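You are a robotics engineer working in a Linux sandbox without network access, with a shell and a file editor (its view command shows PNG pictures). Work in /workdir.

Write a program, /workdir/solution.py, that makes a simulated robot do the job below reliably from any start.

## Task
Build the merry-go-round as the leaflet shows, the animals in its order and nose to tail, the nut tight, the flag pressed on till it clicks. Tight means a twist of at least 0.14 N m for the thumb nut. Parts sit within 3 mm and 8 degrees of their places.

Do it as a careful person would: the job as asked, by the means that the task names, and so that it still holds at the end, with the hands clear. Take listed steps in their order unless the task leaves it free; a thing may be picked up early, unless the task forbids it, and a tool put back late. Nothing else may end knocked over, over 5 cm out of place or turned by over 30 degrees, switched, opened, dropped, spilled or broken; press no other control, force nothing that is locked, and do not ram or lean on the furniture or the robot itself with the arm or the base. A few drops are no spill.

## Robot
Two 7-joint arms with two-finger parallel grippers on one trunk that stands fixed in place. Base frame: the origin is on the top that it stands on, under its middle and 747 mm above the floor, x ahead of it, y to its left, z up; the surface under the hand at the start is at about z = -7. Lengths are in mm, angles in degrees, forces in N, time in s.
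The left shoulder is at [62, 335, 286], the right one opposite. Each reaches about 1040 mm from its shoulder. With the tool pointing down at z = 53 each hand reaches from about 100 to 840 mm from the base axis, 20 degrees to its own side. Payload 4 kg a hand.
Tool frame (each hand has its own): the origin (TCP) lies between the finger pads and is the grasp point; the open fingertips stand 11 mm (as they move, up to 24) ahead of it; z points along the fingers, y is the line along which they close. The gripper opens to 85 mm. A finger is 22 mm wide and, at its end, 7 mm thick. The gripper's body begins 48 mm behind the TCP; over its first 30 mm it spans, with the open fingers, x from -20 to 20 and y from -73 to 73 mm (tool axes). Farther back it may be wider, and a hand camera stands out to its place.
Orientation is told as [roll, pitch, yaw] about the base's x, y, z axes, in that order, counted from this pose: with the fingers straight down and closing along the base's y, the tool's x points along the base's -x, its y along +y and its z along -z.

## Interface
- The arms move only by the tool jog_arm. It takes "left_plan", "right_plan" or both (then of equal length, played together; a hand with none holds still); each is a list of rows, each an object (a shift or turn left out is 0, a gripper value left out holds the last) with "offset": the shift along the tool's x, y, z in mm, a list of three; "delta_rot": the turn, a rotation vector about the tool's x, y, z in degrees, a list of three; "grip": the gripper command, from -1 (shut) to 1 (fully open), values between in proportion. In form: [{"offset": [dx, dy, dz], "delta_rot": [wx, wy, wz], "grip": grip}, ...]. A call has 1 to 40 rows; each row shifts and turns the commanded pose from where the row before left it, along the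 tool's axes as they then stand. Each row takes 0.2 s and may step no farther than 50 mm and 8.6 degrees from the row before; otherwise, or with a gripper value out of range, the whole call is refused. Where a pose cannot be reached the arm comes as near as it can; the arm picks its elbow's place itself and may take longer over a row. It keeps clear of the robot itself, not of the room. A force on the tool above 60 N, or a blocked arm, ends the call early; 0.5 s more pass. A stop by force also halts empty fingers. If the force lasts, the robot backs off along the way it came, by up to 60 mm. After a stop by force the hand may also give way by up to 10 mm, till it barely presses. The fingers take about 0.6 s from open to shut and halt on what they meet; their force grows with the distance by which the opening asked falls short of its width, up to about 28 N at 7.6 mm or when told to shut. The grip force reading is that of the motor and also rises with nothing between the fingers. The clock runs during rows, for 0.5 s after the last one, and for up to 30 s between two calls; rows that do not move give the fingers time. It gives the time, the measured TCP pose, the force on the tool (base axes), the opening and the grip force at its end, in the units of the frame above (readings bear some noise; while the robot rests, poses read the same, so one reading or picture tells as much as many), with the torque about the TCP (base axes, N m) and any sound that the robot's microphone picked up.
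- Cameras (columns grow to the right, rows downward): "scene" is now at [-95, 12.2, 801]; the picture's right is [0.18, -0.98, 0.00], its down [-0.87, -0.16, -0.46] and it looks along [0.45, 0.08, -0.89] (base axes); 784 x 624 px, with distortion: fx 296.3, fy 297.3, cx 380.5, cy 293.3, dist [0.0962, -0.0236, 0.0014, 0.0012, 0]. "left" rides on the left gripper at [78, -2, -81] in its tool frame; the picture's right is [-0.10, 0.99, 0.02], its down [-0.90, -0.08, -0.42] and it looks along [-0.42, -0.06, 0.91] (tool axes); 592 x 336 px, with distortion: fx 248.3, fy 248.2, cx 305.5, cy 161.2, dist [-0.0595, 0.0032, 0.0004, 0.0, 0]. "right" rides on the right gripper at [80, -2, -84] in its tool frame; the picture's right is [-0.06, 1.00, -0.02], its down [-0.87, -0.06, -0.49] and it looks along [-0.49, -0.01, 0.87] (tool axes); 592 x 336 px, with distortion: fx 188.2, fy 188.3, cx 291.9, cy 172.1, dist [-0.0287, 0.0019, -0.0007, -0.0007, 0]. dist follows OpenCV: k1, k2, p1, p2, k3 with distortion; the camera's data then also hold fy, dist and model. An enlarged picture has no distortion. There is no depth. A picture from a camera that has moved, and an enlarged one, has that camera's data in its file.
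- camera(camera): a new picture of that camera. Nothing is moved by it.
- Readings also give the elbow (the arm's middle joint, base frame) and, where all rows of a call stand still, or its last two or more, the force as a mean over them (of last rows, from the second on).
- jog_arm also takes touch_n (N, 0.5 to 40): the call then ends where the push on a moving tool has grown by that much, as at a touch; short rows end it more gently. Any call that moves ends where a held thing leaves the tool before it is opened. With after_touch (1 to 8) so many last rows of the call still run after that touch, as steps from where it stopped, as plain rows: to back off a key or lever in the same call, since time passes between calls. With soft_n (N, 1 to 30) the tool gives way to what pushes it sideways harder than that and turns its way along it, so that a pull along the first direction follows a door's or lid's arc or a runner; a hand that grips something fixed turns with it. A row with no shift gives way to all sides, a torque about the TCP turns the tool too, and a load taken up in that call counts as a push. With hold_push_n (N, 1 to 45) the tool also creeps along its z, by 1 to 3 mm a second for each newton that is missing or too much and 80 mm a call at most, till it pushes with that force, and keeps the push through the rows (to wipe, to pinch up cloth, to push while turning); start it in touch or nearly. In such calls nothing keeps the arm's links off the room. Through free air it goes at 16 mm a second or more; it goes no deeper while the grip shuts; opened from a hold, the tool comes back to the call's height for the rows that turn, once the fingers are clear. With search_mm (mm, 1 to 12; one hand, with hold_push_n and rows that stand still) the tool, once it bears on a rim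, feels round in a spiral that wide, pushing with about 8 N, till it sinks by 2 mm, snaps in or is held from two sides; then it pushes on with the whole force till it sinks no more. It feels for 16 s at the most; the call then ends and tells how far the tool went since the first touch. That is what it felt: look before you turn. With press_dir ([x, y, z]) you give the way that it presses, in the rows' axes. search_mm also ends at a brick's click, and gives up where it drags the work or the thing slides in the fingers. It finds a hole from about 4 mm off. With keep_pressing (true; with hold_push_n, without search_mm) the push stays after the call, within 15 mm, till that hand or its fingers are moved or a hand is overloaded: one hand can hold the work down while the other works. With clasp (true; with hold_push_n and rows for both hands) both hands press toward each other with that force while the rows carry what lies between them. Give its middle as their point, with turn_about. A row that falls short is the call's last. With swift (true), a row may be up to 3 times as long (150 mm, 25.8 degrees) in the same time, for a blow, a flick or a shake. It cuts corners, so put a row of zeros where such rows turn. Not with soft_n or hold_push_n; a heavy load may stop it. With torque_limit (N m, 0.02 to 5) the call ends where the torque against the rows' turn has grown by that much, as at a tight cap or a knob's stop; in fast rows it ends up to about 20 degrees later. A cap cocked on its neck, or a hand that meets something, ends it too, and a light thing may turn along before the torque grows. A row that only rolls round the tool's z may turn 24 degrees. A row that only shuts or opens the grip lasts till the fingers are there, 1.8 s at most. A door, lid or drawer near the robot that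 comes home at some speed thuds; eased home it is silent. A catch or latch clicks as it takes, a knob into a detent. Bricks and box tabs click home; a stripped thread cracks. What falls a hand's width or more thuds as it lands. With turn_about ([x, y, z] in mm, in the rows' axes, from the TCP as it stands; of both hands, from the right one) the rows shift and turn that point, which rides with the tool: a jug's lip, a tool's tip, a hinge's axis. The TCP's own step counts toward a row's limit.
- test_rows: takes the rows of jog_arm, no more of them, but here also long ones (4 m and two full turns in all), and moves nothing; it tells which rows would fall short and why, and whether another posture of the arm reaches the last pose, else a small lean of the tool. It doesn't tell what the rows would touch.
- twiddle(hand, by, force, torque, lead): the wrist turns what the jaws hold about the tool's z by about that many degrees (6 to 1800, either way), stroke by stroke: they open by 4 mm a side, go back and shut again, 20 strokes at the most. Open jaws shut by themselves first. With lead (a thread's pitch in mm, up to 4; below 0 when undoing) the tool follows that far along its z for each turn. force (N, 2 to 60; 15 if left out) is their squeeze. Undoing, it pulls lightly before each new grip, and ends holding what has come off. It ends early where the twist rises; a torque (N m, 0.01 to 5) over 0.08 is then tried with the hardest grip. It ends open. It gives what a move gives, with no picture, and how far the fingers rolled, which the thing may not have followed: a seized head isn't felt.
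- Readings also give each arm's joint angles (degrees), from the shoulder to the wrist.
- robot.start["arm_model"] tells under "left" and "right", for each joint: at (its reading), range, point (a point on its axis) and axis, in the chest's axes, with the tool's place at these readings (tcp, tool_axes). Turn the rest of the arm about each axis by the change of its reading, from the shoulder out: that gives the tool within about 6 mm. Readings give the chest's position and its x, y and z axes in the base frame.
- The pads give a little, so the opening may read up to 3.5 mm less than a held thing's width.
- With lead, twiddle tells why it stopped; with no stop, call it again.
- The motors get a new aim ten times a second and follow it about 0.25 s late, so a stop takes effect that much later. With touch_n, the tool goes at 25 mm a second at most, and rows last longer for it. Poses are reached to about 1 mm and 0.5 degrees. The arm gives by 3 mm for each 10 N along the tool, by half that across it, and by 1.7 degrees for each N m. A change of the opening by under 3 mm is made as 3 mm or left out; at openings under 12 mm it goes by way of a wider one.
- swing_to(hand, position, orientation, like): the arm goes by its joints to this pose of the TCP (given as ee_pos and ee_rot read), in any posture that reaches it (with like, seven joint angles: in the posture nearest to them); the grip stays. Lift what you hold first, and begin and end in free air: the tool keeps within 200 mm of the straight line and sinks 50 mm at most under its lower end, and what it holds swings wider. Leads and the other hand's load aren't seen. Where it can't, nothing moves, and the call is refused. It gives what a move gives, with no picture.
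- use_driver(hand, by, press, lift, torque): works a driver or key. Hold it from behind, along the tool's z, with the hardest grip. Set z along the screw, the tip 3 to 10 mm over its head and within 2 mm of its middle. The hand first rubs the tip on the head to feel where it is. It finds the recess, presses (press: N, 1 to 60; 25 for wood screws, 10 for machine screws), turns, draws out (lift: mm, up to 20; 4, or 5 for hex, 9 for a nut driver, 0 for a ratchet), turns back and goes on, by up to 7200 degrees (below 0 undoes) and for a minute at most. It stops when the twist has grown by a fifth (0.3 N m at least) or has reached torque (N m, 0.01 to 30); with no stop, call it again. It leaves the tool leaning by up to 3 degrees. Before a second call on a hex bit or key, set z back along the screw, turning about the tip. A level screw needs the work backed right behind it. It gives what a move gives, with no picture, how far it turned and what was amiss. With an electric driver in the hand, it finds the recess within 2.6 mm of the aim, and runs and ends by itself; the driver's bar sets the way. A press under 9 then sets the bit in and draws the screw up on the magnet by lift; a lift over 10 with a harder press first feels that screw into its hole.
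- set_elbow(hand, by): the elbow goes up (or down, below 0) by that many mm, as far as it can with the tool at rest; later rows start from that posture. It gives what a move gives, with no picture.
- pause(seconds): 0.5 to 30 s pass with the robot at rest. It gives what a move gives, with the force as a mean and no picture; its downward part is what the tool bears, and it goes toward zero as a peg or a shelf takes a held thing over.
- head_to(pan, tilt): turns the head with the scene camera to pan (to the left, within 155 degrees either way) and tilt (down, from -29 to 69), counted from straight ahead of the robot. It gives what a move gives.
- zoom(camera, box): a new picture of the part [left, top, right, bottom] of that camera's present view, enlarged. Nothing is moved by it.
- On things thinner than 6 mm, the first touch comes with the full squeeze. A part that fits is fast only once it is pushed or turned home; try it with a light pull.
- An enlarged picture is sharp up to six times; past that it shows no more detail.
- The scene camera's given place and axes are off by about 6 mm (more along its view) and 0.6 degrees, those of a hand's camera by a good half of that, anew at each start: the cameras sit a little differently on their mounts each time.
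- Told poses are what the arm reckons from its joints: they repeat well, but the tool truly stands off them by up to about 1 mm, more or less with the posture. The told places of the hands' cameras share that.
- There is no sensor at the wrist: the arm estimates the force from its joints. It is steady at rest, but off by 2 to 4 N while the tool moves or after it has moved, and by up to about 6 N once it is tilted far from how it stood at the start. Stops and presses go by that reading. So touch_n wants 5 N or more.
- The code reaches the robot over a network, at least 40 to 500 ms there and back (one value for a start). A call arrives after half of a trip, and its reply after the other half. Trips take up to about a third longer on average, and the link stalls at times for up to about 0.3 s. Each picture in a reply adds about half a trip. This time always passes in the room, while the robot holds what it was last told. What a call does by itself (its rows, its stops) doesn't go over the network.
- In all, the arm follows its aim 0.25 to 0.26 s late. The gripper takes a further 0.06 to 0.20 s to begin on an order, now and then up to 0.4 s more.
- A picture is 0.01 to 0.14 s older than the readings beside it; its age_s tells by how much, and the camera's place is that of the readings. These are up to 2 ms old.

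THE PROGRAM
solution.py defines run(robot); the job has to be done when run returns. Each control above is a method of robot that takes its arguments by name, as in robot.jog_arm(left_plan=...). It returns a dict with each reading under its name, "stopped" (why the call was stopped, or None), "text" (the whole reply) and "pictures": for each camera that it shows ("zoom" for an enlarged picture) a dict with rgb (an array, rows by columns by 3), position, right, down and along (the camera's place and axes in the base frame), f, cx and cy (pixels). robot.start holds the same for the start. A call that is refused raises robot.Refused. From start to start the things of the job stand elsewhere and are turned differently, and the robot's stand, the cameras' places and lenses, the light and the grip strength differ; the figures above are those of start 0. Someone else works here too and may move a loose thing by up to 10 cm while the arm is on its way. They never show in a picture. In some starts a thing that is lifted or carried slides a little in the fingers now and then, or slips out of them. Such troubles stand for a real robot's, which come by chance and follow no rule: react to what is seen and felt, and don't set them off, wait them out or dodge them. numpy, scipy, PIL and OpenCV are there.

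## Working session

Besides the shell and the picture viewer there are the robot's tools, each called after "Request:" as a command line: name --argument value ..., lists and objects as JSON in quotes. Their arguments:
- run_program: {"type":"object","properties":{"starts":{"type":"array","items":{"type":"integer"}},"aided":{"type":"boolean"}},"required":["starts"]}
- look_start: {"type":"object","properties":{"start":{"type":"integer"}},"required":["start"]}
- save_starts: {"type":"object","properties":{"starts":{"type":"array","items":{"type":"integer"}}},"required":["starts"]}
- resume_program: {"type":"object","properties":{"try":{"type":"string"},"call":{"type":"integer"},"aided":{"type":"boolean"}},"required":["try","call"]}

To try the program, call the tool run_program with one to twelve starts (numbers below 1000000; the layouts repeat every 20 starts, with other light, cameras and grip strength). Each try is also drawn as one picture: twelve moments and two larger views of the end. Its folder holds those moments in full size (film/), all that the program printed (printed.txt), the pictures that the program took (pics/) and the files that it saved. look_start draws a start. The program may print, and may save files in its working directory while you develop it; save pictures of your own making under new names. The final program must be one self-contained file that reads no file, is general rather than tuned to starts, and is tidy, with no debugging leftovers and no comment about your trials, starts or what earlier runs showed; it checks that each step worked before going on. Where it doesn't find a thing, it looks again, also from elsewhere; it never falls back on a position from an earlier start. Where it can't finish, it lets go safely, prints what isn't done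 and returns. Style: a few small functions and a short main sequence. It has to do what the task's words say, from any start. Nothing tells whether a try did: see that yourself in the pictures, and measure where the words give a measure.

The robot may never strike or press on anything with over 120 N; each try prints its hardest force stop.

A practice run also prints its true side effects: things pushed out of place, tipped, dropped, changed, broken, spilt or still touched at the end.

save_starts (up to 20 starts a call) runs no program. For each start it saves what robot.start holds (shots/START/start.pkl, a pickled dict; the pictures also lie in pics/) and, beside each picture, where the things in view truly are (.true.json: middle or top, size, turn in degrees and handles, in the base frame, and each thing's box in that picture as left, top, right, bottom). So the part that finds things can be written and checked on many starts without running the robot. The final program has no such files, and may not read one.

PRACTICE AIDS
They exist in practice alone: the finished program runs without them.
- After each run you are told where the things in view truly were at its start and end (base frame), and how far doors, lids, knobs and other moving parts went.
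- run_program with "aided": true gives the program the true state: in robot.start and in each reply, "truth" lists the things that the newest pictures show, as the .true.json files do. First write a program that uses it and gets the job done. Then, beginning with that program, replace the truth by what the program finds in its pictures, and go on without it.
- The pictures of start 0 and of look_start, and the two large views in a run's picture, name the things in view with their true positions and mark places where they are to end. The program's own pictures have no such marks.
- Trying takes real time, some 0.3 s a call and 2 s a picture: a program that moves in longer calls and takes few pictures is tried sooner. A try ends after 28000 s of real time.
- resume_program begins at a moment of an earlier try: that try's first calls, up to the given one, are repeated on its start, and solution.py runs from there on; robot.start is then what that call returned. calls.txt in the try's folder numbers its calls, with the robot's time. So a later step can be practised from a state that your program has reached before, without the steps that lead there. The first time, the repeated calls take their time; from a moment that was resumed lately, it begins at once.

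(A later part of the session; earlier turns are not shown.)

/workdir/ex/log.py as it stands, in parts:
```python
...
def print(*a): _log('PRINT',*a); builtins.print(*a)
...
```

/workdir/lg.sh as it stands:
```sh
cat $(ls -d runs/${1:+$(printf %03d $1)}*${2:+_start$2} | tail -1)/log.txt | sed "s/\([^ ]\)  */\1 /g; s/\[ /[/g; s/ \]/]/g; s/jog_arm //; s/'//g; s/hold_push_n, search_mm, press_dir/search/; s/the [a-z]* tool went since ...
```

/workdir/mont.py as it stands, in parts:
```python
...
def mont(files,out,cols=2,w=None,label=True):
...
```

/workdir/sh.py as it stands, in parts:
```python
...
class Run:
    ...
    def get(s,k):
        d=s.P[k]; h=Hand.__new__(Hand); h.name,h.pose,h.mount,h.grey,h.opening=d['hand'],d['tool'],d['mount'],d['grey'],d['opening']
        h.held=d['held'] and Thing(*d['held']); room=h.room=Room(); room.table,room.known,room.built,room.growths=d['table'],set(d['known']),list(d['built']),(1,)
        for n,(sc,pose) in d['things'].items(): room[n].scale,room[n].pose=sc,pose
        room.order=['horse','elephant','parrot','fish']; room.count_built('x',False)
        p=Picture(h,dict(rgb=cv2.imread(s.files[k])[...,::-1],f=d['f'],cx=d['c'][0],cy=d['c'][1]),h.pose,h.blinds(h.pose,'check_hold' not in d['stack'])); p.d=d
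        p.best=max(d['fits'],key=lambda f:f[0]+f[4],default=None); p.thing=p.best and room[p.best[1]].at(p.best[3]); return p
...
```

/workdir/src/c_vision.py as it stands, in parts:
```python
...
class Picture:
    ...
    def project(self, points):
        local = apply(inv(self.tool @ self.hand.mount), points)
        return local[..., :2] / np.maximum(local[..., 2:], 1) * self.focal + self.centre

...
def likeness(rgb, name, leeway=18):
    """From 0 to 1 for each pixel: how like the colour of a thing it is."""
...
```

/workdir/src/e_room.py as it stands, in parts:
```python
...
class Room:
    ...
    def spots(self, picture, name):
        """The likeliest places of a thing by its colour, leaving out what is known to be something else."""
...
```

Request:
run_program --starts '[32,34,36,37,38,39,40,41,42,43,44,45]' --aided true

```text
start 32: the program ran to its end; ended at 2999 s after 1348 calls; force stops 0; side effects: none; picture: runs/042_start32/film.png
truly, at the start (base frame, mm): merry-go-round base middle [280.0, 71.0, 81.0], turned -86.0 degrees; round deck middle [349.0, 458.0, 17.0], turned 91.0 degrees; cone roof middle [341.0, 264.0, 20.0], turned 111.0 degrees; wooden horse middle [392.0, -224.0, 33.0], turned -175.0 degrees; wooden elephant middle [387.0, -74.0, 30.0], turned -179.0 degrees; wooden parrot middle [396.0, -299.0, 32.0], turned 175.0 degrees; wooden fish middle [392.0, -149.0, 32.0], turned -179.0 degrees; brass collar middle [419.0, -119.0, 15.0], turned 6.0 degrees; wooden column middle [304.0, -134.0, 33.0], turned -131.0 degrees; thumb nut middle [366.0, -358.0, 2.0], turned -174.0 degrees; wooden flag middle [431.0, -67.0, 9.0], turned -99.0 degrees; leaflet middle [574.0, 78.0, 127.0], turned -89.0 degrees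; printed napkin middle [606.0, -329.0, 27.0], its own corners [[643.0, -305.0, 2.0], [623.0, -402.0, 8.0], [525.0, -281.0, 39.0], [599.0, -245.0, -5.0]], 18% lying open; plywood rack middle [350.0, -187.0, 2.0], turned -89.0 degrees; plywood board middle [361.0, 357.0, -1.0], turned -86.0 degrees; yellow t-shirt middle [578.0, 478.0, 31.0], its own corners (two of the hem, then the upper outer ends) [[657.0, 485.0, 0.0], [585.0, 475.0, 0.0], [527.0, 576.0, 0.0], [634.0, 403.0, 0.0]], the middle of its top edge [494.0, 500.0, 4.0], 20% lying open
truly, at the end (base frame, mm): merry-go-round base middle [214.0, 85.0, 81.0], turned -95.0 degrees; round deck middle [215.0, 85.0, 42.0], turned -105.0 degrees; cone roof middle [215.0, 85.0, 121.0], turned 91.0 degrees; wooden horse middle [163.0, 98.0, 61.0], turned -105.0 degrees; wooden elephant middle [204.0, 32.0, 58.0], turned -15.0 degrees; wooden parrot middle [266.0, 70.0, 60.0], turned 75.0 degrees; wooden fish middle [229.0, 136.0, 60.0], turned 165.0 degrees; brass collar middle [215.0, 85.0, 22.0], turned -53.0 degrees; wooden column middle [215.0, 85.0, 80.0], turned -133.0 degrees; thumb nut middle [214.0, 85.0, 146.0], turned 21.0 degrees; wooden flag middle [209.0, 81.0, 181.0], turned -141.0 degrees; plywood rack middle [349.0, -188.0, 2.0], turned -89.0 degrees; plywood board middle [361.0, 357.0, -1.0], turned -86.0 degrees; yellow t-shirt middle [578.0, 478.0, 31.0], its own corners (two of the hem, then the upper outer ends) [[657.0, 485.0, 0.0], [585.0, 475.0, 0.0], [527.0, 576.0, 0.0], [634.0, 403.0, 0.0]], the middle of its top edge [494.0, 500.0, 4.0], 20% lying open; plastic tub middle [581.0, 488.0, 41.0], turned -89.0 degrees; printed napkin middle [606.0, -329.0, 27.0], its own corners [[643.0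, -305.0, 2.0], [623.0, -402.0, 8.0], [525.0, -281.0, 39.0], [599.0, -245.0, -5.0]], 18% lying open
Trying again: the right hand has no clear way.
Trying again: the right hand has no clear way.
Trying again: the right hand has no clear way.
Trying again: the right hand has no clear way.
All done.

start 34: the program ran to its end; ended at 1647 s after 845 calls; force stops 0; side effects: none; picture: runs/042_start34/film.png
truly, at the start (base frame, mm): merry-go-round base middle [244.0, 65.0, 67.0], turned -58.0 degrees; round deck middle [225.0, 473.0, 12.0], turned -134.0 degrees; cone roof middle [256.0, 244.0, 14.0], turned -146.0 degrees; wooden horse middle [323.0, -223.0, 24.0], turned -178.0 degrees; wooden elephant middle [327.0, -289.0, 22.0], turned 2.0 degrees; wooden parrot middle [318.0, -90.0, 23.0], turned 2.0 degrees; wooden fish middle [321.0, -157.0, 23.0], turned 4.0 degrees; brass collar middle [142.0, -197.0, -5.0], turned -30.0 degrees; wooden column middle [232.0, -136.0, 24.0], turned -117.0 degrees; thumb nut middle [145.0, -114.0, -3.0], turned -134.0 degrees; wooden flag middle [416.0, -222.0, 1.0], turned -163.0 degrees; printed napkin middle [552.0, -340.0, 23.0], its own corners [[588.0, -315.0, -2.0], [572.0, -412.0, 4.0], [470.0, -295.0, 35.0], [543.0, -256.0, -9.0]], 18% lying open; leaflet middle [506.0, 65.0, 123.0], turned -78.0 degrees; plywood rack middle [284.0, -191.0, -3.0], turned -88.0 degrees; plywood board middle [253.0, 335.0, -6.0], turned -85.0 degrees
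truly, at the end (base frame, mm): merry-go-round base middle [158.0, 66.0, 67.0], turned -51.0 degrees; round deck middle [158.0, 66.0, 32.0], turned 179.0 degrees; cone roof middle [158.0, 66.0, 102.0], turned -146.0 degrees; wooden horse middle [206.0, 66.0, 49.0], turned 88.0 degrees; wooden elephant middle [157.0, 114.0, 46.0], turned 179.0 degrees; wooden parrot middle [111.0, 69.0, 48.0], turned -92.0 degrees; wooden fish middle [156.0, 19.0, 48.0], turned -1.0 degrees; wooden column middle [159.0, 66.0, 66.0], turned -134.0 degrees; thumb nut middle [158.0, 66.0, 125.0], turned 60.0 degrees; wooden flag middle [160.0, 60.0, 155.0], turned -71.0 degrees; plywood rack middle [284.0, -191.0, -3.0], turned -88.0 degrees; plywood board middle [253.0, 335.0, -6.0], turned -85.0 degrees; yellow t-shirt middle [498.0, 466.0, 26.0], its own corners (two of the hem, then the upper outer ends) [[577.0, 475.0, -4.0], [505.0, 463.0, -5.0], [444.0, 562.0, -5.0], [557.0, 393.0, -5.0]], the middle of its top edge [413.0, 485.0, -1.0], 20% lying open; plastic tub middle [501.0, 476.0, 33.0], turned -87.0 degrees; printed napkin middle [552.0, -340.0, 23.0], its own corners [[588.0, -315.0, -2.0], [572.0, -412.0, 4.0], [470.0, -295.0, 35.0], [543.0, -256.0, -9.0]], 18% lying open; leaflet middle [506.0, 65.0, 123.0], turned -78.0 degrees
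All done.

start 36: the program ran to its end; ended at 2092 s after 903 calls; force stops 0; side effects: none; picture: runs/042_start36/film.png
truly, at the start (base frame, mm): merry-go-round base middle [311.0, 65.0, 69.0], turned -103.0 degrees; round deck middle [344.0, 232.0, 12.0], turned 96.0 degrees; cone roof middle [362.0, 424.0, 14.0], turned -126.0 degrees; wooden horse middle [387.0, -178.0, 25.0], turned 4.0 degrees; wooden elephant middle [380.0, -110.0, 22.0], turned -176.0 degrees; wooden parrot middle [391.0, -245.0, 24.0], turned -176.0 degrees; wooden fish middle [396.0, -313.0, 24.0], turned -176.0 degrees; brass collar middle [228.0, -170.0, -5.0], turned -101.0 degrees; wooden column middle [312.0, -159.0, 25.0], turned -40.0 degrees; thumb nut middle [319.0, -409.0, -3.0], turned -15.0 degrees; wooden flag middle [279.0, -367.0, -3.0], turned 58.0 degrees; leaflet middle [565.0, 70.0, 123.0], turned -96.0 degrees; printed napkin middle [588.0, -359.0, 23.0], its own corners [[626.0, -336.0, -2.0], [602.0, -432.0, 4.0], [510.0, -307.0, 35.0], [585.0, -274.0, -9.0]], 18% lying open; plywood rack middle [350.0, -214.0, -3.0], turned -86.0 degrees; plywood board middle [353.0, 327.0, -6.0], turned -96.0 degrees; yellow t-shirt middle [597.0, 449.0, 26.0], its own corners (two of the hem, then the upper outer ends) [[676.0, 452.0, -4.0], [604.0, 446.0, -4.0], [550.0, 549.0, -5.0], [650.0, 371.0, -5.0]], the middle of its top edge [514.0, 474.0, -1.0], 20% lying open
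truly, at the end (base frame, mm): merry-go-round base middle [311.0, 65.0, 69.0], turned -103.0 degrees; round deck middle [312.0, 65.0, 33.0], turned 119.0 degrees; cone roof middle [312.0, 64.0, 105.0], turned -146.0 degrees; wooden horse middle [336.0, 23.0, 51.0], turned 27.0 degrees; wooden elephant middle [353.0, 91.0, 48.0], turned 119.0 degrees; wooden parrot middle [289.0, 108.0, 49.0], turned -151.0 degrees; wooden fish middle [269.0, 42.0, 49.0], turned -60.0 degrees; brass collar middle [312.0, 65.0, 15.0], turned -152.0 degrees; wooden column middle [311.0, 65.0, 68.0], turned -42.0 degrees; thumb nut middle [311.0, 65.0, 128.0], turned -147.0 degrees; wooden flag middle [307.0, 61.0, 159.0], turned -141.0 degrees; plywood rack middle [350.0, -214.0, -3.0], turned -86.0 degrees; plywood board middle [353.0, 327.0, -6.0], turned -96.0 degrees; yellow t-shirt middle [597.0, 449.0, 26.0], its own corners (two of the hem, then the upper outer ends) [[676.0, 452.0, -4.0], [604.0, 446.0, -4.0], [550.0, 549.0, -5.0], [650.0, 371.0, -5.0]], the middle of its top edge [514.0, 474.0, -1.0], 20% lying open; printed napkin middle [588.0, -359.0, 23.0], its own corners [[626.0, -336.0, -2.0], [602.0, -432.0, 4.0], [510.0, -307.0, 35.0], [585.0, -274.0, -9.0]], 18% lying open; plastic tub middle [601.0, 459.0, 33.0], turned -91.0 degrees
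Trying again: the fingers missed the flag.
All done.

start 37: the program ran to its end; ended at 1633 s after 722 calls; force stops 0; side effects: none; picture: runs/042_start37/film.png
truly, at the start (base frame, mm): merry-go-round base middle [259.0, 101.0, 86.0], turned -84.0 degrees; round deck middle [274.0, 265.0, 22.0], turned 180.0 degrees; cone roof middle [252.0, 580.0, 22.0], turned -180.0 degrees; wooden horse middle [377.0, -119.0, 38.0], turned -175.0 degrees; wooden elephant middle [368.0, -43.0, 35.0], turned -173.0 degrees; wooden parrot middle [384.0, -194.0, 37.0], turned 5.0 degrees; wooden fish middle [393.0, -270.0, 36.0], turned -175.0 degrees; brass collar middle [191.0, -349.0, 4.0], turned 81.0 degrees; wooden column middle [310.0, -115.0, 38.0], turned 125.0 degrees; thumb nut middle [191.0, -69.0, 6.0], turned 163.0 degrees; wooden flag middle [325.0, -5.0, 14.0], turned 34.0 degrees; leaflet middle [552.0, 102.0, 132.0], turned -88.0 degrees; plywood rack middle [338.0, -160.0, 7.0], turned -85.0 degrees; yellow t-shirt middle [520.0, 527.0, 35.0], its own corners (two of the hem, then the upper outer ends) [[599.0, 538.0, 4.0], [528.0, 524.0, 4.0], [463.0, 620.0, 4.0], [582.0, 455.0, 4.0]], the middle of its top edge [435.0, 542.0, 8.0], 20% lying open; plastic tub middle [523.0, 536.0, 42.0], turned -85.0 degrees; plywood board middle [302.0, 395.0, 3.0], turned -85.0 degrees
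truly, at the end (base frame, mm): merry-go-round base middle [259.0, 101.0, 86.0], turned -84.0 degrees; round deck middle [274.0, 265.0, 22.0], turned 180.0 degrees; cone roof middle [252.0, 580.0, 22.0], turned -180.0 degrees; wooden horse middle [377.0, -119.0, 38.0], turned -175.0 degrees; wooden elephant middle [368.0, -43.0, 35.0], turned -173.0 degrees; wooden parrot middle [384.0, -194.0, 37.0], turned 5.0 degrees; wooden fish middle [393.0, -270.0, 36.0], turned -175.0 degrees; brass collar middle [191.0, -349.0, 4.0], turned 81.0 degrees; wooden column middle [310.0, -115.0, 38.0], turned 125.0 degrees; thumb nut middle [191.0, -69.0, 6.0], turned 163.0 degrees; wooden flag middle [325.0, -5.0, 14.0], turned 34.0 degrees; plywood board middle [302.0, 395.0, 3.0], turned -85.0 degrees; yellow t-shirt middle [520.0, 527.0, 35.0], its own corners (two of the hem, then the upper outer ends) [[599.0, 538.0, 4.0], [528.0, 524.0, 4.0], [463.0, 620.0, 4.0], [582.0, 455.0, 4.0]], the middle of its top edge [435.0, 542.0, 8.0], 20% lying open; printed napkin middle [602.0, -277.0, 32.0], its own corners [[637.0, -251.0, 6.0], [624.0, -349.0, 13.0], [518.0, -235.0, 43.0], [590.0, -194.0, -1.0]], 18% lying open; plastic tub middle [523.0, 536.0, 42.0], turned -85.0 degrees; leaflet middle [552.0, 102.0, 132.0], turned -88.0 degrees
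Trying again: not found: horse.
Trying again: the horse cannot be made out.
CRASH re = hand.picture(np.mean([guess.middle for guess in guesses], 0), room[name].size.max() / 2 + reach + 8)
  File "solution.py", line 1528, in _picture
    if len(_P)>340: raise SystemError('too many pictures')
                    ^^^^^^^^^^^^^^^^^^^^^^^^^^^^^^^^^^^^^^
SystemError: too many pictures

start 38: the program ran to its end; ended at 1888 s after 937 calls; force stops 1, the hardest at 60 N; side effects: none; picture: runs/042_start38/film.png
truly, at the start (base frame, mm): merry-go-round base middle [270.0, 47.0, 69.0], turned -91.0 degrees; round deck middle [382.0, 241.0, 13.0], turned -92.0 degrees; cone roof middle [350.0, 405.0, 15.0], turned -13.0 degrees; wooden horse middle [338.0, -231.0, 26.0], turned 3.0 degrees; wooden elephant middle [323.0, -96.0, 23.0], turned -175.0 degrees; wooden parrot middle [344.0, -299.0, 25.0], turned -175.0 degrees; wooden fish middle [331.0, -164.0, 25.0], turned -175.0 degrees; brass collar middle [232.0, -176.0, 10.0], turned -71.0 degrees; wooden column middle [264.0, -165.0, 26.0], turned -76.0 degrees; thumb nut middle [121.0, -139.0, -3.0], turned 12.0 degrees; wooden flag middle [396.0, -391.0, -2.0], turned 44.0 degrees; leaflet middle [572.0, 10.0, 124.0], turned -98.0 degrees; printed napkin middle [540.0, -394.0, 24.0], its own corners [[579.0, -375.0, -1.0], [546.0, -468.0, 5.0], [466.0, -335.0, 36.0], [545.0, -309.0, -9.0]], 18% lying open; plywood board middle [374.0, 324.0, -5.0], turned -88.0 degrees; plywood rack middle [296.0, -201.0, -2.0], turned -85.0 degrees; yellow t-shirt middle [625.0, 410.0, 27.0], its own corners (two of the hem, then the upper outer ends) [[704.0, 405.0, -3.0], [632.0, 405.0, -3.0],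 [588.0, 513.0, -3.0], [670.0, 327.0, -3.0]], the middle of its top edge [544.0, 443.0, 0.0], 20% lying open
truly, at the end (base frame, mm): merry-go-round base middle [270.0, 47.0, 69.0], turned -91.0 degrees; round deck middle [270.0, 47.0, 34.0], turned -142.0 degrees; cone roof middle [269.0, 46.0, 106.0], turned -50.0 degrees; wooden horse middle [300.0, 9.0, 51.0], turned 37.0 degrees; wooden elephant middle [307.0, 78.0, 48.0], turned 128.0 degrees; wooden parrot middle [241.0, 86.0, 50.0], turned -144.0 degrees; wooden fish middle [231.0, 18.0, 50.0], turned -53.0 degrees; brass collar middle [270.0, 46.0, 15.0], turned -110.0 degrees; wooden column middle [270.0, 47.0, 69.0], turned -86.0 degrees; thumb nut middle [270.0, 47.0, 129.0], turned 178.0 degrees; wooden flag middle [267.0, 41.0, 160.0], turned -115.0 degrees; plywood board middle [374.0, 324.0, -5.0], turned -88.0 degrees; plywood rack middle [295.0, -201.0, -2.0], turned -85.0 degrees; printed napkin middle [540.0, -394.0, 24.0], its own corners [[579.0, -375.0, -1.0], [546.0, -468.0, 5.0], [466.0, -335.0, 36.0], [545.0, -309.0, -9.0]], 18% lying open; yellow t-shirt middle [625.0, 410.0, 27.0], its own corners (two of the hem, then the upper outer ends) [[704.0, 405.0, -3.0], [632.0, 405.0, -3.0], [588.0, 513.0, -3.0], [670.0, 327.0, -3.0]], the middle of its top edge [544.0, 443.0, 0.0], 20% lying open; plastic tub middle [629.0, 419.0, 40.0], turned -97.0 degrees
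Trying again: the nut is no longer where it was.
Trying again: the fingers missed the flag.
Trying again: the fingers missed the flag.
All done.

start 39: the program ran to its end; ended at 2141 s after 1073 calls; force stops 0; side effects: none; picture: runs/042_start39/film.png
truly, at the start (base frame, mm): merry-go-round base middle [258.0, -72.0, 72.0], turned -89.0 degrees; round deck middle [325.0, 136.0, 18.0], turned 116.0 degrees; cone roof middle [342.0, 349.0, 20.0], turned 179.0 degrees; wooden horse middle [320.0, -473.0, 30.0], turned -5.0 degrees; wooden elephant middle [344.0, -279.0, 28.0], turned 172.0 degrees; wooden parrot middle [338.0, -344.0, 29.0], turned 172.0 degrees; wooden fish middle [329.0, -409.0, 29.0], turned 172.0 degrees; brass collar middle [267.0, -200.0, 2.0], turned 5.0 degrees; wooden column middle [276.0, -319.0, 30.0], turned -8.0 degrees; thumb nut middle [334.0, -231.0, 3.0], turned -23.0 degrees; wooden flag middle [177.0, -212.0, 3.0], turned -151.0 degrees; leaflet middle [536.0, -113.0, 129.0], turned -95.0 degrees; printed napkin middle [524.0, -524.0, 30.0], its own corners [[563.0, -505.0, 4.0], [531.0, -599.0, 10.0], [450.0, -467.0, 41.0], [528.0, -440.0, -3.0]], 18% lying open; plywood rack middle [296.0, -371.0, 3.0], turned -98.0 degrees; plywood board middle [367.0, 195.0, 1.0], turned -97.0 degrees; yellow t-shirt middle [600.0, 280.0, 33.0], its own corners (two of the hem, then the upper outer ends) [[680.0, 276.0, 2.0], [607.0, 276.0, 2.0], [562.0, 383.0, 2.0], [647.0, 198.0, 2.0]], the middle of its top edge [519.0, 312.0, 6.0], 20% lying open
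truly, at the end (base frame, mm): merry-go-round base middle [258.0, -72.0, 72.0], turned -89.0 degrees; round deck middle [258.0, -73.0, 38.0], turned -13.0 degrees; cone roof middle [258.0, -73.0, 107.0], turned -177.0 degrees; wooden horse middle [213.0, -63.0, 55.0], turned -103.0 degrees; wooden elephant middle [250.0, -119.0, 52.0], turned -13.0 degrees; wooden parrot middle [303.0, -84.0, 54.0], turned 76.0 degrees; wooden fish middle [269.0, -27.0, 53.0], turned 167.0 degrees; thumb nut middle [258.0, -72.0, 129.0], turned -47.0 degrees; wooden flag middle [253.0, -74.0, 159.0], turned -158.0 degrees; plywood board middle [367.0, 195.0, 1.0], turned -97.0 degrees; plywood rack middle [296.0, -371.0, 3.0], turned -98.0 degrees; printed napkin middle [525.0, -525.0, 28.0], its own corners [[563.0, -505.0, 5.0], [531.0, -599.0, 11.0], [454.0, -465.0, 30.0], [528.0, -440.0, -3.0]], 18% lying open; yellow t-shirt middle [600.0, 280.0, 33.0], its own corners (two of the hem, then the upper outer ends) [[680.0, 276.0, 2.0], [607.0, 276.0, 2.0], [562.0, 383.0, 2.0], [647.0, 198.0, 2.0]], the middle of its top edge [519.0, 312.0, 6.0], 20% lying open; plastic tub middle [604.0, 289.0, 44.0], turned -96.0 degrees; leaflet middle [536.0, -113.0, 129.0], turned -95.0 degrees
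Trying again: the elephant cannot be taken as it lies.
All done.

start 40: the program ran to its end; ended at 2512 s after 1310 calls; force stops 0; side effects: none; picture: runs/042_start40/film.png
truly, at the start (base frame, mm): merry-go-round base middle [280.0, 15.0, 70.0], turned -97.0 degrees; round deck middle [336.0, 220.0, 14.0], turned -119.0 degrees; cone roof middle [217.0, 384.0, 14.0], turned 86.0 degrees; wooden horse middle [354.0, -213.0, 27.0], turned -166.0 degrees; wooden elephant middle [388.0, -343.0, 24.0], turned 14.0 degrees; wooden parrot middle [337.0, -148.0, 26.0], turned 14.0 degrees; wooden fish middle [370.0, -278.0, 26.0], turned -166.0 degrees; wooden column middle [274.0, -202.0, 27.0], turned 136.0 degrees; thumb nut middle [384.0, -117.0, -1.0], turned 167.0 degrees; wooden flag middle [459.0, -226.0, -1.0], turned 67.0 degrees; leaflet middle [581.0, -15.0, 125.0], turned -91.0 degrees; printed napkin middle [594.0, -407.0, 25.0], its own corners [[632.0, -385.0, 0.0], [607.0, -481.0, 6.0], [516.0, -355.0, 37.0], [592.0, -323.0, -7.0]], 18% lying open; plywood rack middle [325.0, -255.0, -1.0], turned -76.0 degrees
truly, at the end (base frame, mm): merry-go-round base middle [280.0, 16.0, 70.0], turned -97.0 degrees; round deck middle [281.0, 16.0, 35.0], turned -25.0 degrees; cone roof middle [281.0, 16.0, 106.0], turned 97.0 degrees; wooden horse middle [237.0, 36.0, 52.0], turned -115.0 degrees; wooden elephant middle [262.0, -29.0, 49.0], turned -25.0 degrees; wooden parrot middle [324.0, -6.0, 51.0], turned 64.0 degrees; wooden fish middle [301.0, 59.0, 51.0], turned 155.0 degrees; wooden column middle [280.0, 16.0, 69.0], turned 138.0 degrees; thumb nut middle [280.0, 16.0, 128.0], turned 6.0 degrees; wooden flag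 middle [275.0, 15.0, 159.0], turned -172.0 degrees; plywood board middle [334.0, 300.0, -4.0], turned -84.0 degrees; plywood rack middle [325.0, -255.0, -1.0], turned -77.0 degrees; yellow t-shirt middle [609.0, 401.0, 28.0], its own corners (two of the hem, then the upper outer ends) [[688.0, 403.0, -2.0], [616.0, 397.0, -2.0], [563.0, 501.0, -2.0], [661.0, 322.0, -2.0]], the middle of its top edge [526.0, 426.0, 2.0], 20% lying open; printed napkin middle [594.0, -407.0, 25.0], its own corners [[632.0, -385.0, 0.0], [607.0, -481.0, 6.0], [516.0, -355.0, 37.0], [592.0, -323.0, -7.0]], 18% lying open; plastic tub middle [612.0, 410.0, 38.0], turned -92.0 degrees; leaflet middle [581.0, -15.0, 125.0], turned -91.0 degrees
Trying again: the collar slipped out of the fingers.
Trying again: the nut is no longer where it was.
All done.

start 41: the program ran to its end; ended at 2139 s after 855 calls; force stops 0; side effects: none; picture: runs/042_start41/film.png
truly, at the start (base frame, mm): merry-go-round base middle [249.0, 9.0, 72.0], turned -79.0 degrees; round deck middle [253.0, 415.0, 17.0], turned 91.0 degrees; cone roof middle [294.0, 241.0, 19.0], turned -74.0 degrees; wooden horse middle [405.0, -361.0, 30.0], turned 12.0 degrees; wooden elephant middle [359.0, -167.0, 27.0], turned -168.0 degrees; wooden parrot middle [374.0, -232.0, 29.0], turned 17.0 degrees; wooden fish middle [390.0, -296.0, 29.0], turned 12.0 degrees; brass collar middle [399.0, -52.0, 1.0], turned -87.0 degrees; wooden column middle [281.0, -262.0, 30.0], turned 58.0 degrees; thumb nut middle [371.0, 1.0, 2.0], turned 116.0 degrees; wooden flag middle [208.0, -221.0, 8.0], turned 57.0 degrees; leaflet middle [549.0, 18.0, 129.0], turned -85.0 degrees; printed napkin middle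 [612.0, -362.0, 29.0], its own corners [[646.0, -334.0, 4.0], [636.0, -433.0, 10.0], [526.0, -323.0, 40.0], [597.0, -279.0, -4.0]], 18% lying open; plywood rack middle [345.0, -272.0, 3.0], turned -78.0 degrees; plywood board middle [288.0, 307.0, 0.0], turned -81.0 degrees
truly, at the end (base frame, mm): merry-go-round base middle [249.0, 9.0, 72.0], turned -79.0 degrees; round deck middle [248.0, 10.0, 38.0], turned -113.0 degrees; cone roof middle [248.0, 10.0, 108.0], turned -74.0 degrees; wooden horse middle [266.0, 53.0, 55.0], turned 157.0 degrees; wooden elephant middle [203.0, 26.0, 52.0], turned -113.0 degrees; wooden parrot middle [228.0, -33.0, 54.0], turned -23.0 degrees; wooden fish middle [291.0, -9.0, 53.0], turned 67.0 degrees; brass collar middle [249.0, 10.0, 20.0], turned 159.0 degrees; wooden column middle [248.0, 9.0, 72.0], turned 47.0 degrees; thumb nut middle [249.0, 9.0, 130.0], turned 90.0 degrees; wooden flag middle [251.0, 4.0, 161.0], turned -67.0 degrees; plywood rack middle [346.0, -272.0, 3.0], turned -78.0 degrees; plywood board middle [288.0, 307.0, 0.0], turned -81.0 degrees; yellow t-shirt middle [503.0, 439.0, 32.0], its own corners (two of the hem, then the upper outer ends) [[581.0, 453.0, 1.0], [510.0, 436.0, 1.0], [442.0, 531.0, 1.0], [567.0, 369.0, 1.0]], the middle of its top edge [417.0, 451.0, 5.0], 20% lying open; plastic tub middle [505.0, 449.0, 40.0], turned -83.0 degrees; printed napkin middle [612.0, -362.0, 29.0], its own corners [[646.0, -334.0, 4.0], [636.0, -433.0, 10.0], [526.0, -323.0, 40.0], [597.0, -279.0, -4.0]], 18% lying open
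All done.

start 42: the program ran to its end; ended at 1984 s after 907 calls; force stops 0; side effects: none; picture: runs/042_start42/film.png
truly, at the start (base frame, mm): merry-go-round base middle [263.0, -149.0, 74.0], turned -85.0 degrees; round deck middle [291.0, 57.0, 18.0], turned -149.0 degrees; cone roof middle [258.0, 238.0, 20.0], turned 25.0 degrees; wooden horse middle [364.0, -415.0, 31.0], turned 178.0 degrees; wooden elephant middle [365.0, -280.0, 28.0], turned 180.0 degrees; wooden parrot middle [362.0, -483.0, 30.0], turned 178.0 degrees; wooden fish middle [365.0, -348.0, 30.0], turned 178.0 degrees; brass collar middle [121.0, -263.0, 1.0], turned 1.0 degrees; wooden column middle [275.0, -324.0, 31.0], turned 100.0 degrees; thumb nut middle [57.0, -428.0, 3.0], turned 122.0 degrees; wooden flag middle [413.0, -383.0, 3.0], turned -3.0 degrees; leaflet middle [539.0, -147.0, 129.0], turned -87.0 degrees; plywood board middle [309.0, 130.0, 1.0], turned -83.0 degrees; plywood rack middle [326.0, -380.0, 3.0], turned -92.0 degrees; printed napkin middle [572.0, -541.0, 29.0], its own corners [[608.0, -517.0, 4.0], [591.0, -614.0, 10.0], [490.0, -495.0, 41.0], [564.0, -457.0, -3.0]], 18% lying open; yellow t-shirt middle [528.0, 266.0, 33.0], its own corners (two of the hem, then the upper outer ends) [[607.0, 273.0, 2.0], [536.0, 262.0, 2.0], [475.0, 362.0, 2.0], [586.0, 191.0, 2.0]], the middle of its top edge [444.0, 285.0, 6.0], 20% lying open
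truly, at the end (base frame, mm): merry-go-round base middle [263.0, -149.0, 74.0], turned -85.0 degrees; round deck middle [263.0, -149.0, 39.0], turned 10.0 degrees; cone roof middle [263.0, -149.0, 110.0], turned 27.0 degrees; wooden horse middle [272.0, -196.0, 56.0], turned 10.0 degrees; wooden elephant middle [310.0, -138.0, 53.0], turned 100.0 degrees; wooden parrot middle [256.0, -101.0, 55.0], turned -170.0 degrees; wooden fish middle [216.0, -156.0, 55.0], turned -80.0 degrees; wooden column middle [263.0, -149.0, 74.0], turned 116.0 degrees; thumb nut middle [263.0, -149.0, 133.0], turned -136.0 degrees; wooden flag middle [258.0, -153.0, 164.0], turned -141.0 degrees; plywood board middle [309.0, 130.0, 1.0], turned -83.0 degrees; plywood rack middle [326.0, -381.0, 3.0], turned -92.0 degrees; yellow t-shirt middle [528.0, 266.0, 33.0], its own corners (two of the hem, then the upper outer ends) [[607.0, 273.0, 2.0], [536.0, 262.0, 2.0], [475.0, 362.0, 2.0], [586.0, 191.0, 2.0]], the middle of its top edge [444.0, 285.0, 6.0], 20% lying open; plastic tub middle [531.0, 275.0, 45.0], turned -88.0 degrees; printed napkin middle [572.0, -541.0, 29.0], its own corners [[608.0, -517.0, 4.0], [591.0, -614.0, 10.0], [490.0, -495.0, 41.0], [564.0, -457.0, -3.0]], 18% lying open; leaflet middle [539.0, -147.0, 129.0], turned -87.0 degrees
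All done.

start 43: the program ran to its end; ended at 2300 s after 1066 calls; force stops 0; side effects: none; picture: runs/042_start43/film.png
truly, at the start (base frame, mm): merry-go-round base middle [239.0, 60.0, 66.0], turned -92.0 degrees; round deck middle [305.0, 442.0, 13.0], turned 15.0 degrees; cone roof middle [300.0, 289.0, 15.0], turned 61.0 degrees; wooden horse middle [322.0, -193.0, 25.0], turned 172.0 degrees; wooden elephant middle [329.0, -129.0, 22.0], turned 172.0 degrees; wooden parrot middle [314.0, -257.0, 24.0], turned 170.0 degrees; wooden fish middle [305.0, -321.0, 24.0], turned 172.0 degrees; brass collar middle [70.0, -138.0, -3.0], turned 116.0 degrees; wooden column middle [247.0, -197.0, 25.0], turned -86.0 degrees; thumb nut middle [370.0, -256.0, -2.0], turned -9.0 degrees; wooden flag middle [254.0, -373.0, -2.0], turned -26.0 degrees; leaflet middle [525.0, 41.0, 125.0], turned -97.0 degrees; printed napkin middle [519.0, -368.0, 25.0], its own corners [[557.0, -347.0, -1.0], [529.0, -442.0, 6.0], [442.0, -313.0, 36.0], [519.0, -283.0, -8.0]], 18% lying open; plywood rack middle [281.0, -220.0, -2.0], turned -98.0 degrees; plywood board middle [312.0, 374.0, -4.0], turned -80.0 degrees; yellow t-shirt middle [562.0, 439.0, 28.0], its own corners (two of the hem, then the upper outer ends) [[642.0, 438.0, -3.0], [569.0, 435.0, -3.0], [520.0, 541.0, -3.0], [612.0, 359.0, -3.0]], the middle of its top edge [480.0, 468.0, 1.0], 20% lying open
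truly, at the end (base frame, mm): merry-go-round base middle [239.0, 60.0, 66.0], turned -92.0 degrees; round deck middle [239.0, 60.0, 33.0], turned 160.0 degrees; cone roof middle [239.0, 60.0, 101.0], turned 36.0 degrees; wooden horse middle [195.0, 75.0, 49.0], turned -110.0 degrees; wooden elephant middle [225.0, 16.0, 46.0], turned -19.0 degrees; wooden parrot middle [282.0, 43.0, 48.0], turned 70.0 degrees; wooden fish middle [255.0, 103.0, 48.0], turned 160.0 degrees; thumb nut middle [239.0, 60.0, 123.0], turned -94.0 degrees; wooden flag middle [236.0, 55.0, 152.0], turned -122.0 degrees; plywood board middle [312.0, 374.0, -4.0], turned -80.0 degrees; plywood rack middle [281.0, -220.0, -2.0], turned -98.0 degrees; printed napkin middle [519.0, -368.0, 25.0], its own corners [[557.0, -347.0, -1.0], [529.0, -442.0, 6.0], [442.0, -313.0, 36.0], [519.0, -283.0, -8.0]], 18% lying open; yellow t-shirt middle [562.0, 439.0, 28.0], its own corners (two of the hem, then the upper outer ends) [[642.0, 438.0, -3.0], [569.0, 435.0, -3.0], [520.0, 541.0, -3.0], [612.0, 359.0, -3.0]], the middle of its top edge [480.0, 468.0, 1.0], 20% lying open; plastic tub middle [566.0, 448.0, 37.0], turned -94.0 degrees; leaflet middle [525.0, 41.0, 125.0], turned -97.0 degrees
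Trying again: the fingers met something on their way to the flag.
All done.

start 44: the program ran to its end; ended at 1824 s after 904 calls; force stops 0; side effects: none; picture: runs/042_start44/film.png
truly, at the start (base frame, mm): merry-go-round base middle [284.0, 5.0, 85.0], turned -92.0 degrees; round deck middle [306.0, 183.0, 21.0], turned -23.0 degrees; cone roof middle [275.0, 370.0, 23.0], turned 40.0 degrees; wooden horse middle [390.0, -270.0, 37.0], turned -173.0 degrees; wooden elephant middle [401.0, -344.0, 34.0], turned 7.0 degrees; wooden parrot middle [371.0, -121.0, 36.0], turned 7.0 degrees; wooden fish middle [381.0, -196.0, 36.0], turned -173.0 degrees; brass collar middle [218.0, -226.0, 4.0], turned 136.0 degrees; wooden column middle [303.0, -190.0, 37.0], turned 160.0 degrees; thumb nut middle [289.0, -128.0, 21.0], turned -133.0 degrees; wooden flag middle [473.0, -186.0, 6.0], turned 94.0 degrees; leaflet middle [557.0, 23.0, 131.0], turned -80.0 degrees; plywood rack middle [343.0, -238.0, 6.0], turned -83.0 degrees; plywood board middle [287.0, 271.0, 3.0], turned -84.0 degrees; printed napkin middle [607.0, -384.0, 32.0], its own corners [[642.0, -358.0, 6.0], [628.0, -456.0, 12.0], [524.0, -341.0, 43.0], [595.0, -301.0, -1.0]], 18% lying open
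truly, at the end (base frame, mm): merry-go-round base middle [284.0, 5.0, 85.0], turned -92.0 degrees; round deck middle [283.0, 5.0, 46.0], turned 50.0 degrees; cone roof middle [283.0, 5.0, 125.0], turned 40.0 degrees; wooden horse middle [242.0, 39.0, 65.0], turned -130.0 degrees; wooden elephant middle [251.0, -38.0, 62.0], turned -40.0 degrees; wooden parrot middle [323.0, -31.0, 64.0], turned 51.0 degrees; wooden fish middle [318.0, 45.0, 64.0], turned 140.0 degrees; brass collar middle [284.0, 5.0, 26.0], turned 125.0 degrees; wooden column middle [284.0, 4.0, 84.0], turned 162.0 degrees; thumb nut middle [284.0, 5.0, 150.0], turned -131.0 degrees; wooden flag middle [278.0, 3.0, 184.0], turned -160.0 degrees; plywood rack middle [343.0, -238.0, 6.0], turned -83.0 degrees; plywood board middle [287.0, 271.0, 3.0], turned -84.0 degrees; yellow t-shirt middle [532.0, 420.0, 34.0], its own corners (two of the hem, then the upper outer ends) [[611.0, 431.0, 4.0], [539.0, 417.0, 4.0], [475.0, 514.0, 4.0], [593.0, 348.0, 4.0]], the middle of its top edge [447.0, 436.0, 8.0], 20% lying open; plastic tub middle [534.0, 430.0, 41.0], turned -86.0 degrees; printed napkin middle [607.0, -384.0, 32.0], its own corners [[642.0, -358.0, 6.0], [628.0, -456.0, 12.0], [524.0, -341.0, 43.0], [595.0, -301.0, -1.0]], 18% lying open
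Trying again: the collar slipped out of the fingers.
All done.

start 45: the program ran to its end; ended at 1746 s after 859 calls; force stops 0; side effects: none; picture: runs/042_start45/film.png
truly, at the start (base frame, mm): merry-go-round base middle [285.0, 83.0, 73.0], turned -81.0 degrees; round deck middle [343.0, 481.0, 16.0], turned -55.0 degrees; cone roof middle [323.0, 279.0, 18.0], turned 138.0 degrees; wooden horse middle [379.0, -227.0, 30.0], turned 167.0 degrees; wooden elephant middle [405.0, -95.0, 27.0], turned 171.0 degrees; wooden parrot middle [394.0, -161.0, 28.0], turned 168.0 degrees; wooden fish middle [363.0, -293.0, 28.0], turned -13.0 degrees; brass collar middle [121.0, -249.0, 0.0], turned -108.0 degrees; wooden column middle [327.0, -152.0, 30.0], turned 123.0 degrees; thumb nut middle [407.0, 103.0, 1.0], turned -89.0 degrees; wooden flag middle [378.0, -295.0, 15.0], turned -156.0 degrees; printed napkin middle [599.0, -316.0, 28.0], its own corners [[637.0, -294.0, 2.0], [613.0, -390.0, 8.0], [521.0, -265.0, 39.0], [596.0, -232.0, -5.0]], 18% lying open; leaflet middle [592.0, 61.0, 127.0], turned -97.0 degrees; plywood rack middle [348.0, -186.0, 2.0], turned -103.0 degrees; plywood board middle [366.0, 369.0, -1.0], turned -96.0 degrees
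truly, at the end (base frame, mm): merry-go-round base middle [285.0, 82.0, 73.0], turned -81.0 degrees; round deck middle [285.0, 83.0, 37.0], turned -114.0 degrees; cone roof middle [284.0, 82.0, 109.0], turned 137.0 degrees; wooden horse middle [329.0, 64.0, 55.0], turned 66.0 degrees; wooden elephant middle [303.0, 128.0, 52.0], turned 156.0 degrees; wooden parrot middle [241.0, 104.0, 54.0], turned -114.0 degrees; wooden fish middle [265.0, 39.0, 53.0], turned -24.0 degrees; wooden column middle [285.0, 82.0, 72.0], turned 118.0 degrees; thumb nut middle [285.0, 82.0, 131.0], turned -139.0 degrees; wooden flag middle [280.0, 79.0, 162.0], turned -141.0 degrees; plywood board middle [366.0, 369.0, -1.0], turned -96.0 degrees; plywood rack middle [348.0, -186.0, 2.0], turned -102.0 degrees; printed napkin middle [599.0, -316.0, 28.0], its own corners [[637.0, -294.0, 2.0], [613.0, -390.0, 8.0], [521.0, -265.0, 39.0], [596.0, -232.0, -5.0]], 18% lying open; yellow t-shirt middle [609.0, 492.0, 31.0], its own corners (two of the hem, then the upper outer ends) [[688.0, 494.0, 1.0], [616.0, 488.0, 0.0], [562.0, 591.0, 0.0], [662.0, 414.0, 0.0]], the middle of its top edge [526.0, 517.0, 4.0], 20% lying open; plastic tub middle [612.0, 501.0, 43.0], turned -92.0 degrees; leaflet middle [592.0, 61.0, 127.0], turned -97.0 degrees
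All done.
```

```bash
cd /workdir; X="set_elbow\|swing_to" bash lg.sh 42 37 | grep "horse" | head -14 | cut -c1-130; X="set_elbow\|swing_to" bash lg.sh 41 37 | grep "horse" | head -8 | cut -c1-130
```

```text
86 read_leaflet [horse, elephant, parrot, fish]
172 spot r horse p48 0.30 NO
247 spot l horse p61 0.34 NO
303 spot r horse p74 0.39 NO
342 spot r horse p79 0.25 NO
361 spot r horse p84 0.38 NO
388 spot r horse p89 0.65 NO
416 spot r horse p94 0.52 NO
439 spot l horse p99 0.37 NO
472 spot l horse p104 0.44 NO
503 spot l horse p109 0.20 NO
532 spot l horse p114 0.27 NO
564 spot l horse p119 0.65 [331.8 289.7 39.6] y-97 t0.0 err[-45.2 408.7 1.6] y-175 t0
658 spot r horse p131 0.66 NO
85 read_leaflet [horse, elephant, parrot, fish]
169 spot r horse p48 0.42 [376.6 -117.1 34.7] y-175 t0.0 err[-0.4 1.9 -3.3] y-175 t0
425 look horse (-120, 0) p79 0.83 [377.9 -119 38.2] y-174 t0.3 err[0.9 0 0.2] y-175 t0
434 look horse (119, 15) p80 0.88 [377.7 -119.9 38.6] y-175 t0.3 err[0.7 -0.9 0.6] y-175 t0
434 locate horse p80 0.85 [377.5 -119.3 38.1] y-175 t0.0 err[0.5 -0.3 0.1] y-175 t0
434 is_seated horse False [-38 300.4 -27 0 0 -14.3]
469 glance horse True p81 0.85 d[-0.1 0.7 0.2] y-174.7
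475 pick horse (5, -22) w10.9 [11.8 0.3 24.1]
```

```bash
cd /workdir && python - <<'E'
from sh import *
r=Run(42,37)
ks=[d['k'] for d in r.P[:100] if d['stack'][-1]=='search' and d['k']>25]; print(ks)
ims=[]
for k in ks[:1]+ks[2:4]:
    p=r.get(k); room=r.get([j for j in range(k+1,k+30) if r.P[j]['fits'] and r.P[j]['fits'][0][1]=='horse'][0]).hand.room
    S=room.spots(p,'horse'); print(k,p.hand.grey,sorted(room.known),room['rack'].pose is not None and room['rack'].middle,S[:8,:2].round().tolist())
    im=cv2.imread(r.files[k]); 
    for i,q in enumerate(p.project(S[:8])): cv2.putText(im,str(i),tuple(np.int32(q)),0,.5,(0,0,255),1)
    ims+=[im,cv2.cvtColor(np.uint8(255*likeness(p.rgb,'horse')),cv2.COLOR_GRAY2BGR)]
mont(ims,'v/a.png',2,592)
E
```

```text
[29, 53, 66, 75, 80, 85, 90, 95]
29 [145.39 138.59 133.  ] ['base', 'column', 'deck', 'elephant', 'leaflet', 'parrot', 'rack', 'roof'] [304.91 358.75   7.71] [[294.0, 20.0], [362.0, 440.0], [342.0, 460.0], [338.0, 144.0], [218.0, 162.0], [354.0, 294.0], [312.0, 326.0], [268.0, 332.0]]
66 [145.39 138.59 133.  ] ['base', 'collar', 'column', 'deck', 'elephant', 'fish', 'flag', 'leaflet', 'nut', 'parrot', 'rack', 'roof'] [304.91 358.75   7.71] [[280.0, 516.0], [358.0, 448.0], [294.0, 20.0], [338.0, 144.0], [218.0, 162.0], [358.0, 284.0], [312.0, 326.0], [306.0, 444.0]]
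75 [145.39 138.59 133.  ] ['base', 'collar', 'column', 'deck', 'elephant', 'fish', 'flag', 'leaflet', 'nut', 'parrot', 'rack', 'roof'] [304.91 358.75   7.71] [[420.0, 268.0], [228.0, 514.0], [306.0, 410.0], [356.0, 348.0], [334.0, 144.0], [354.0, 286.0], [210.0, 296.0], [182.0, 564.0]]
```

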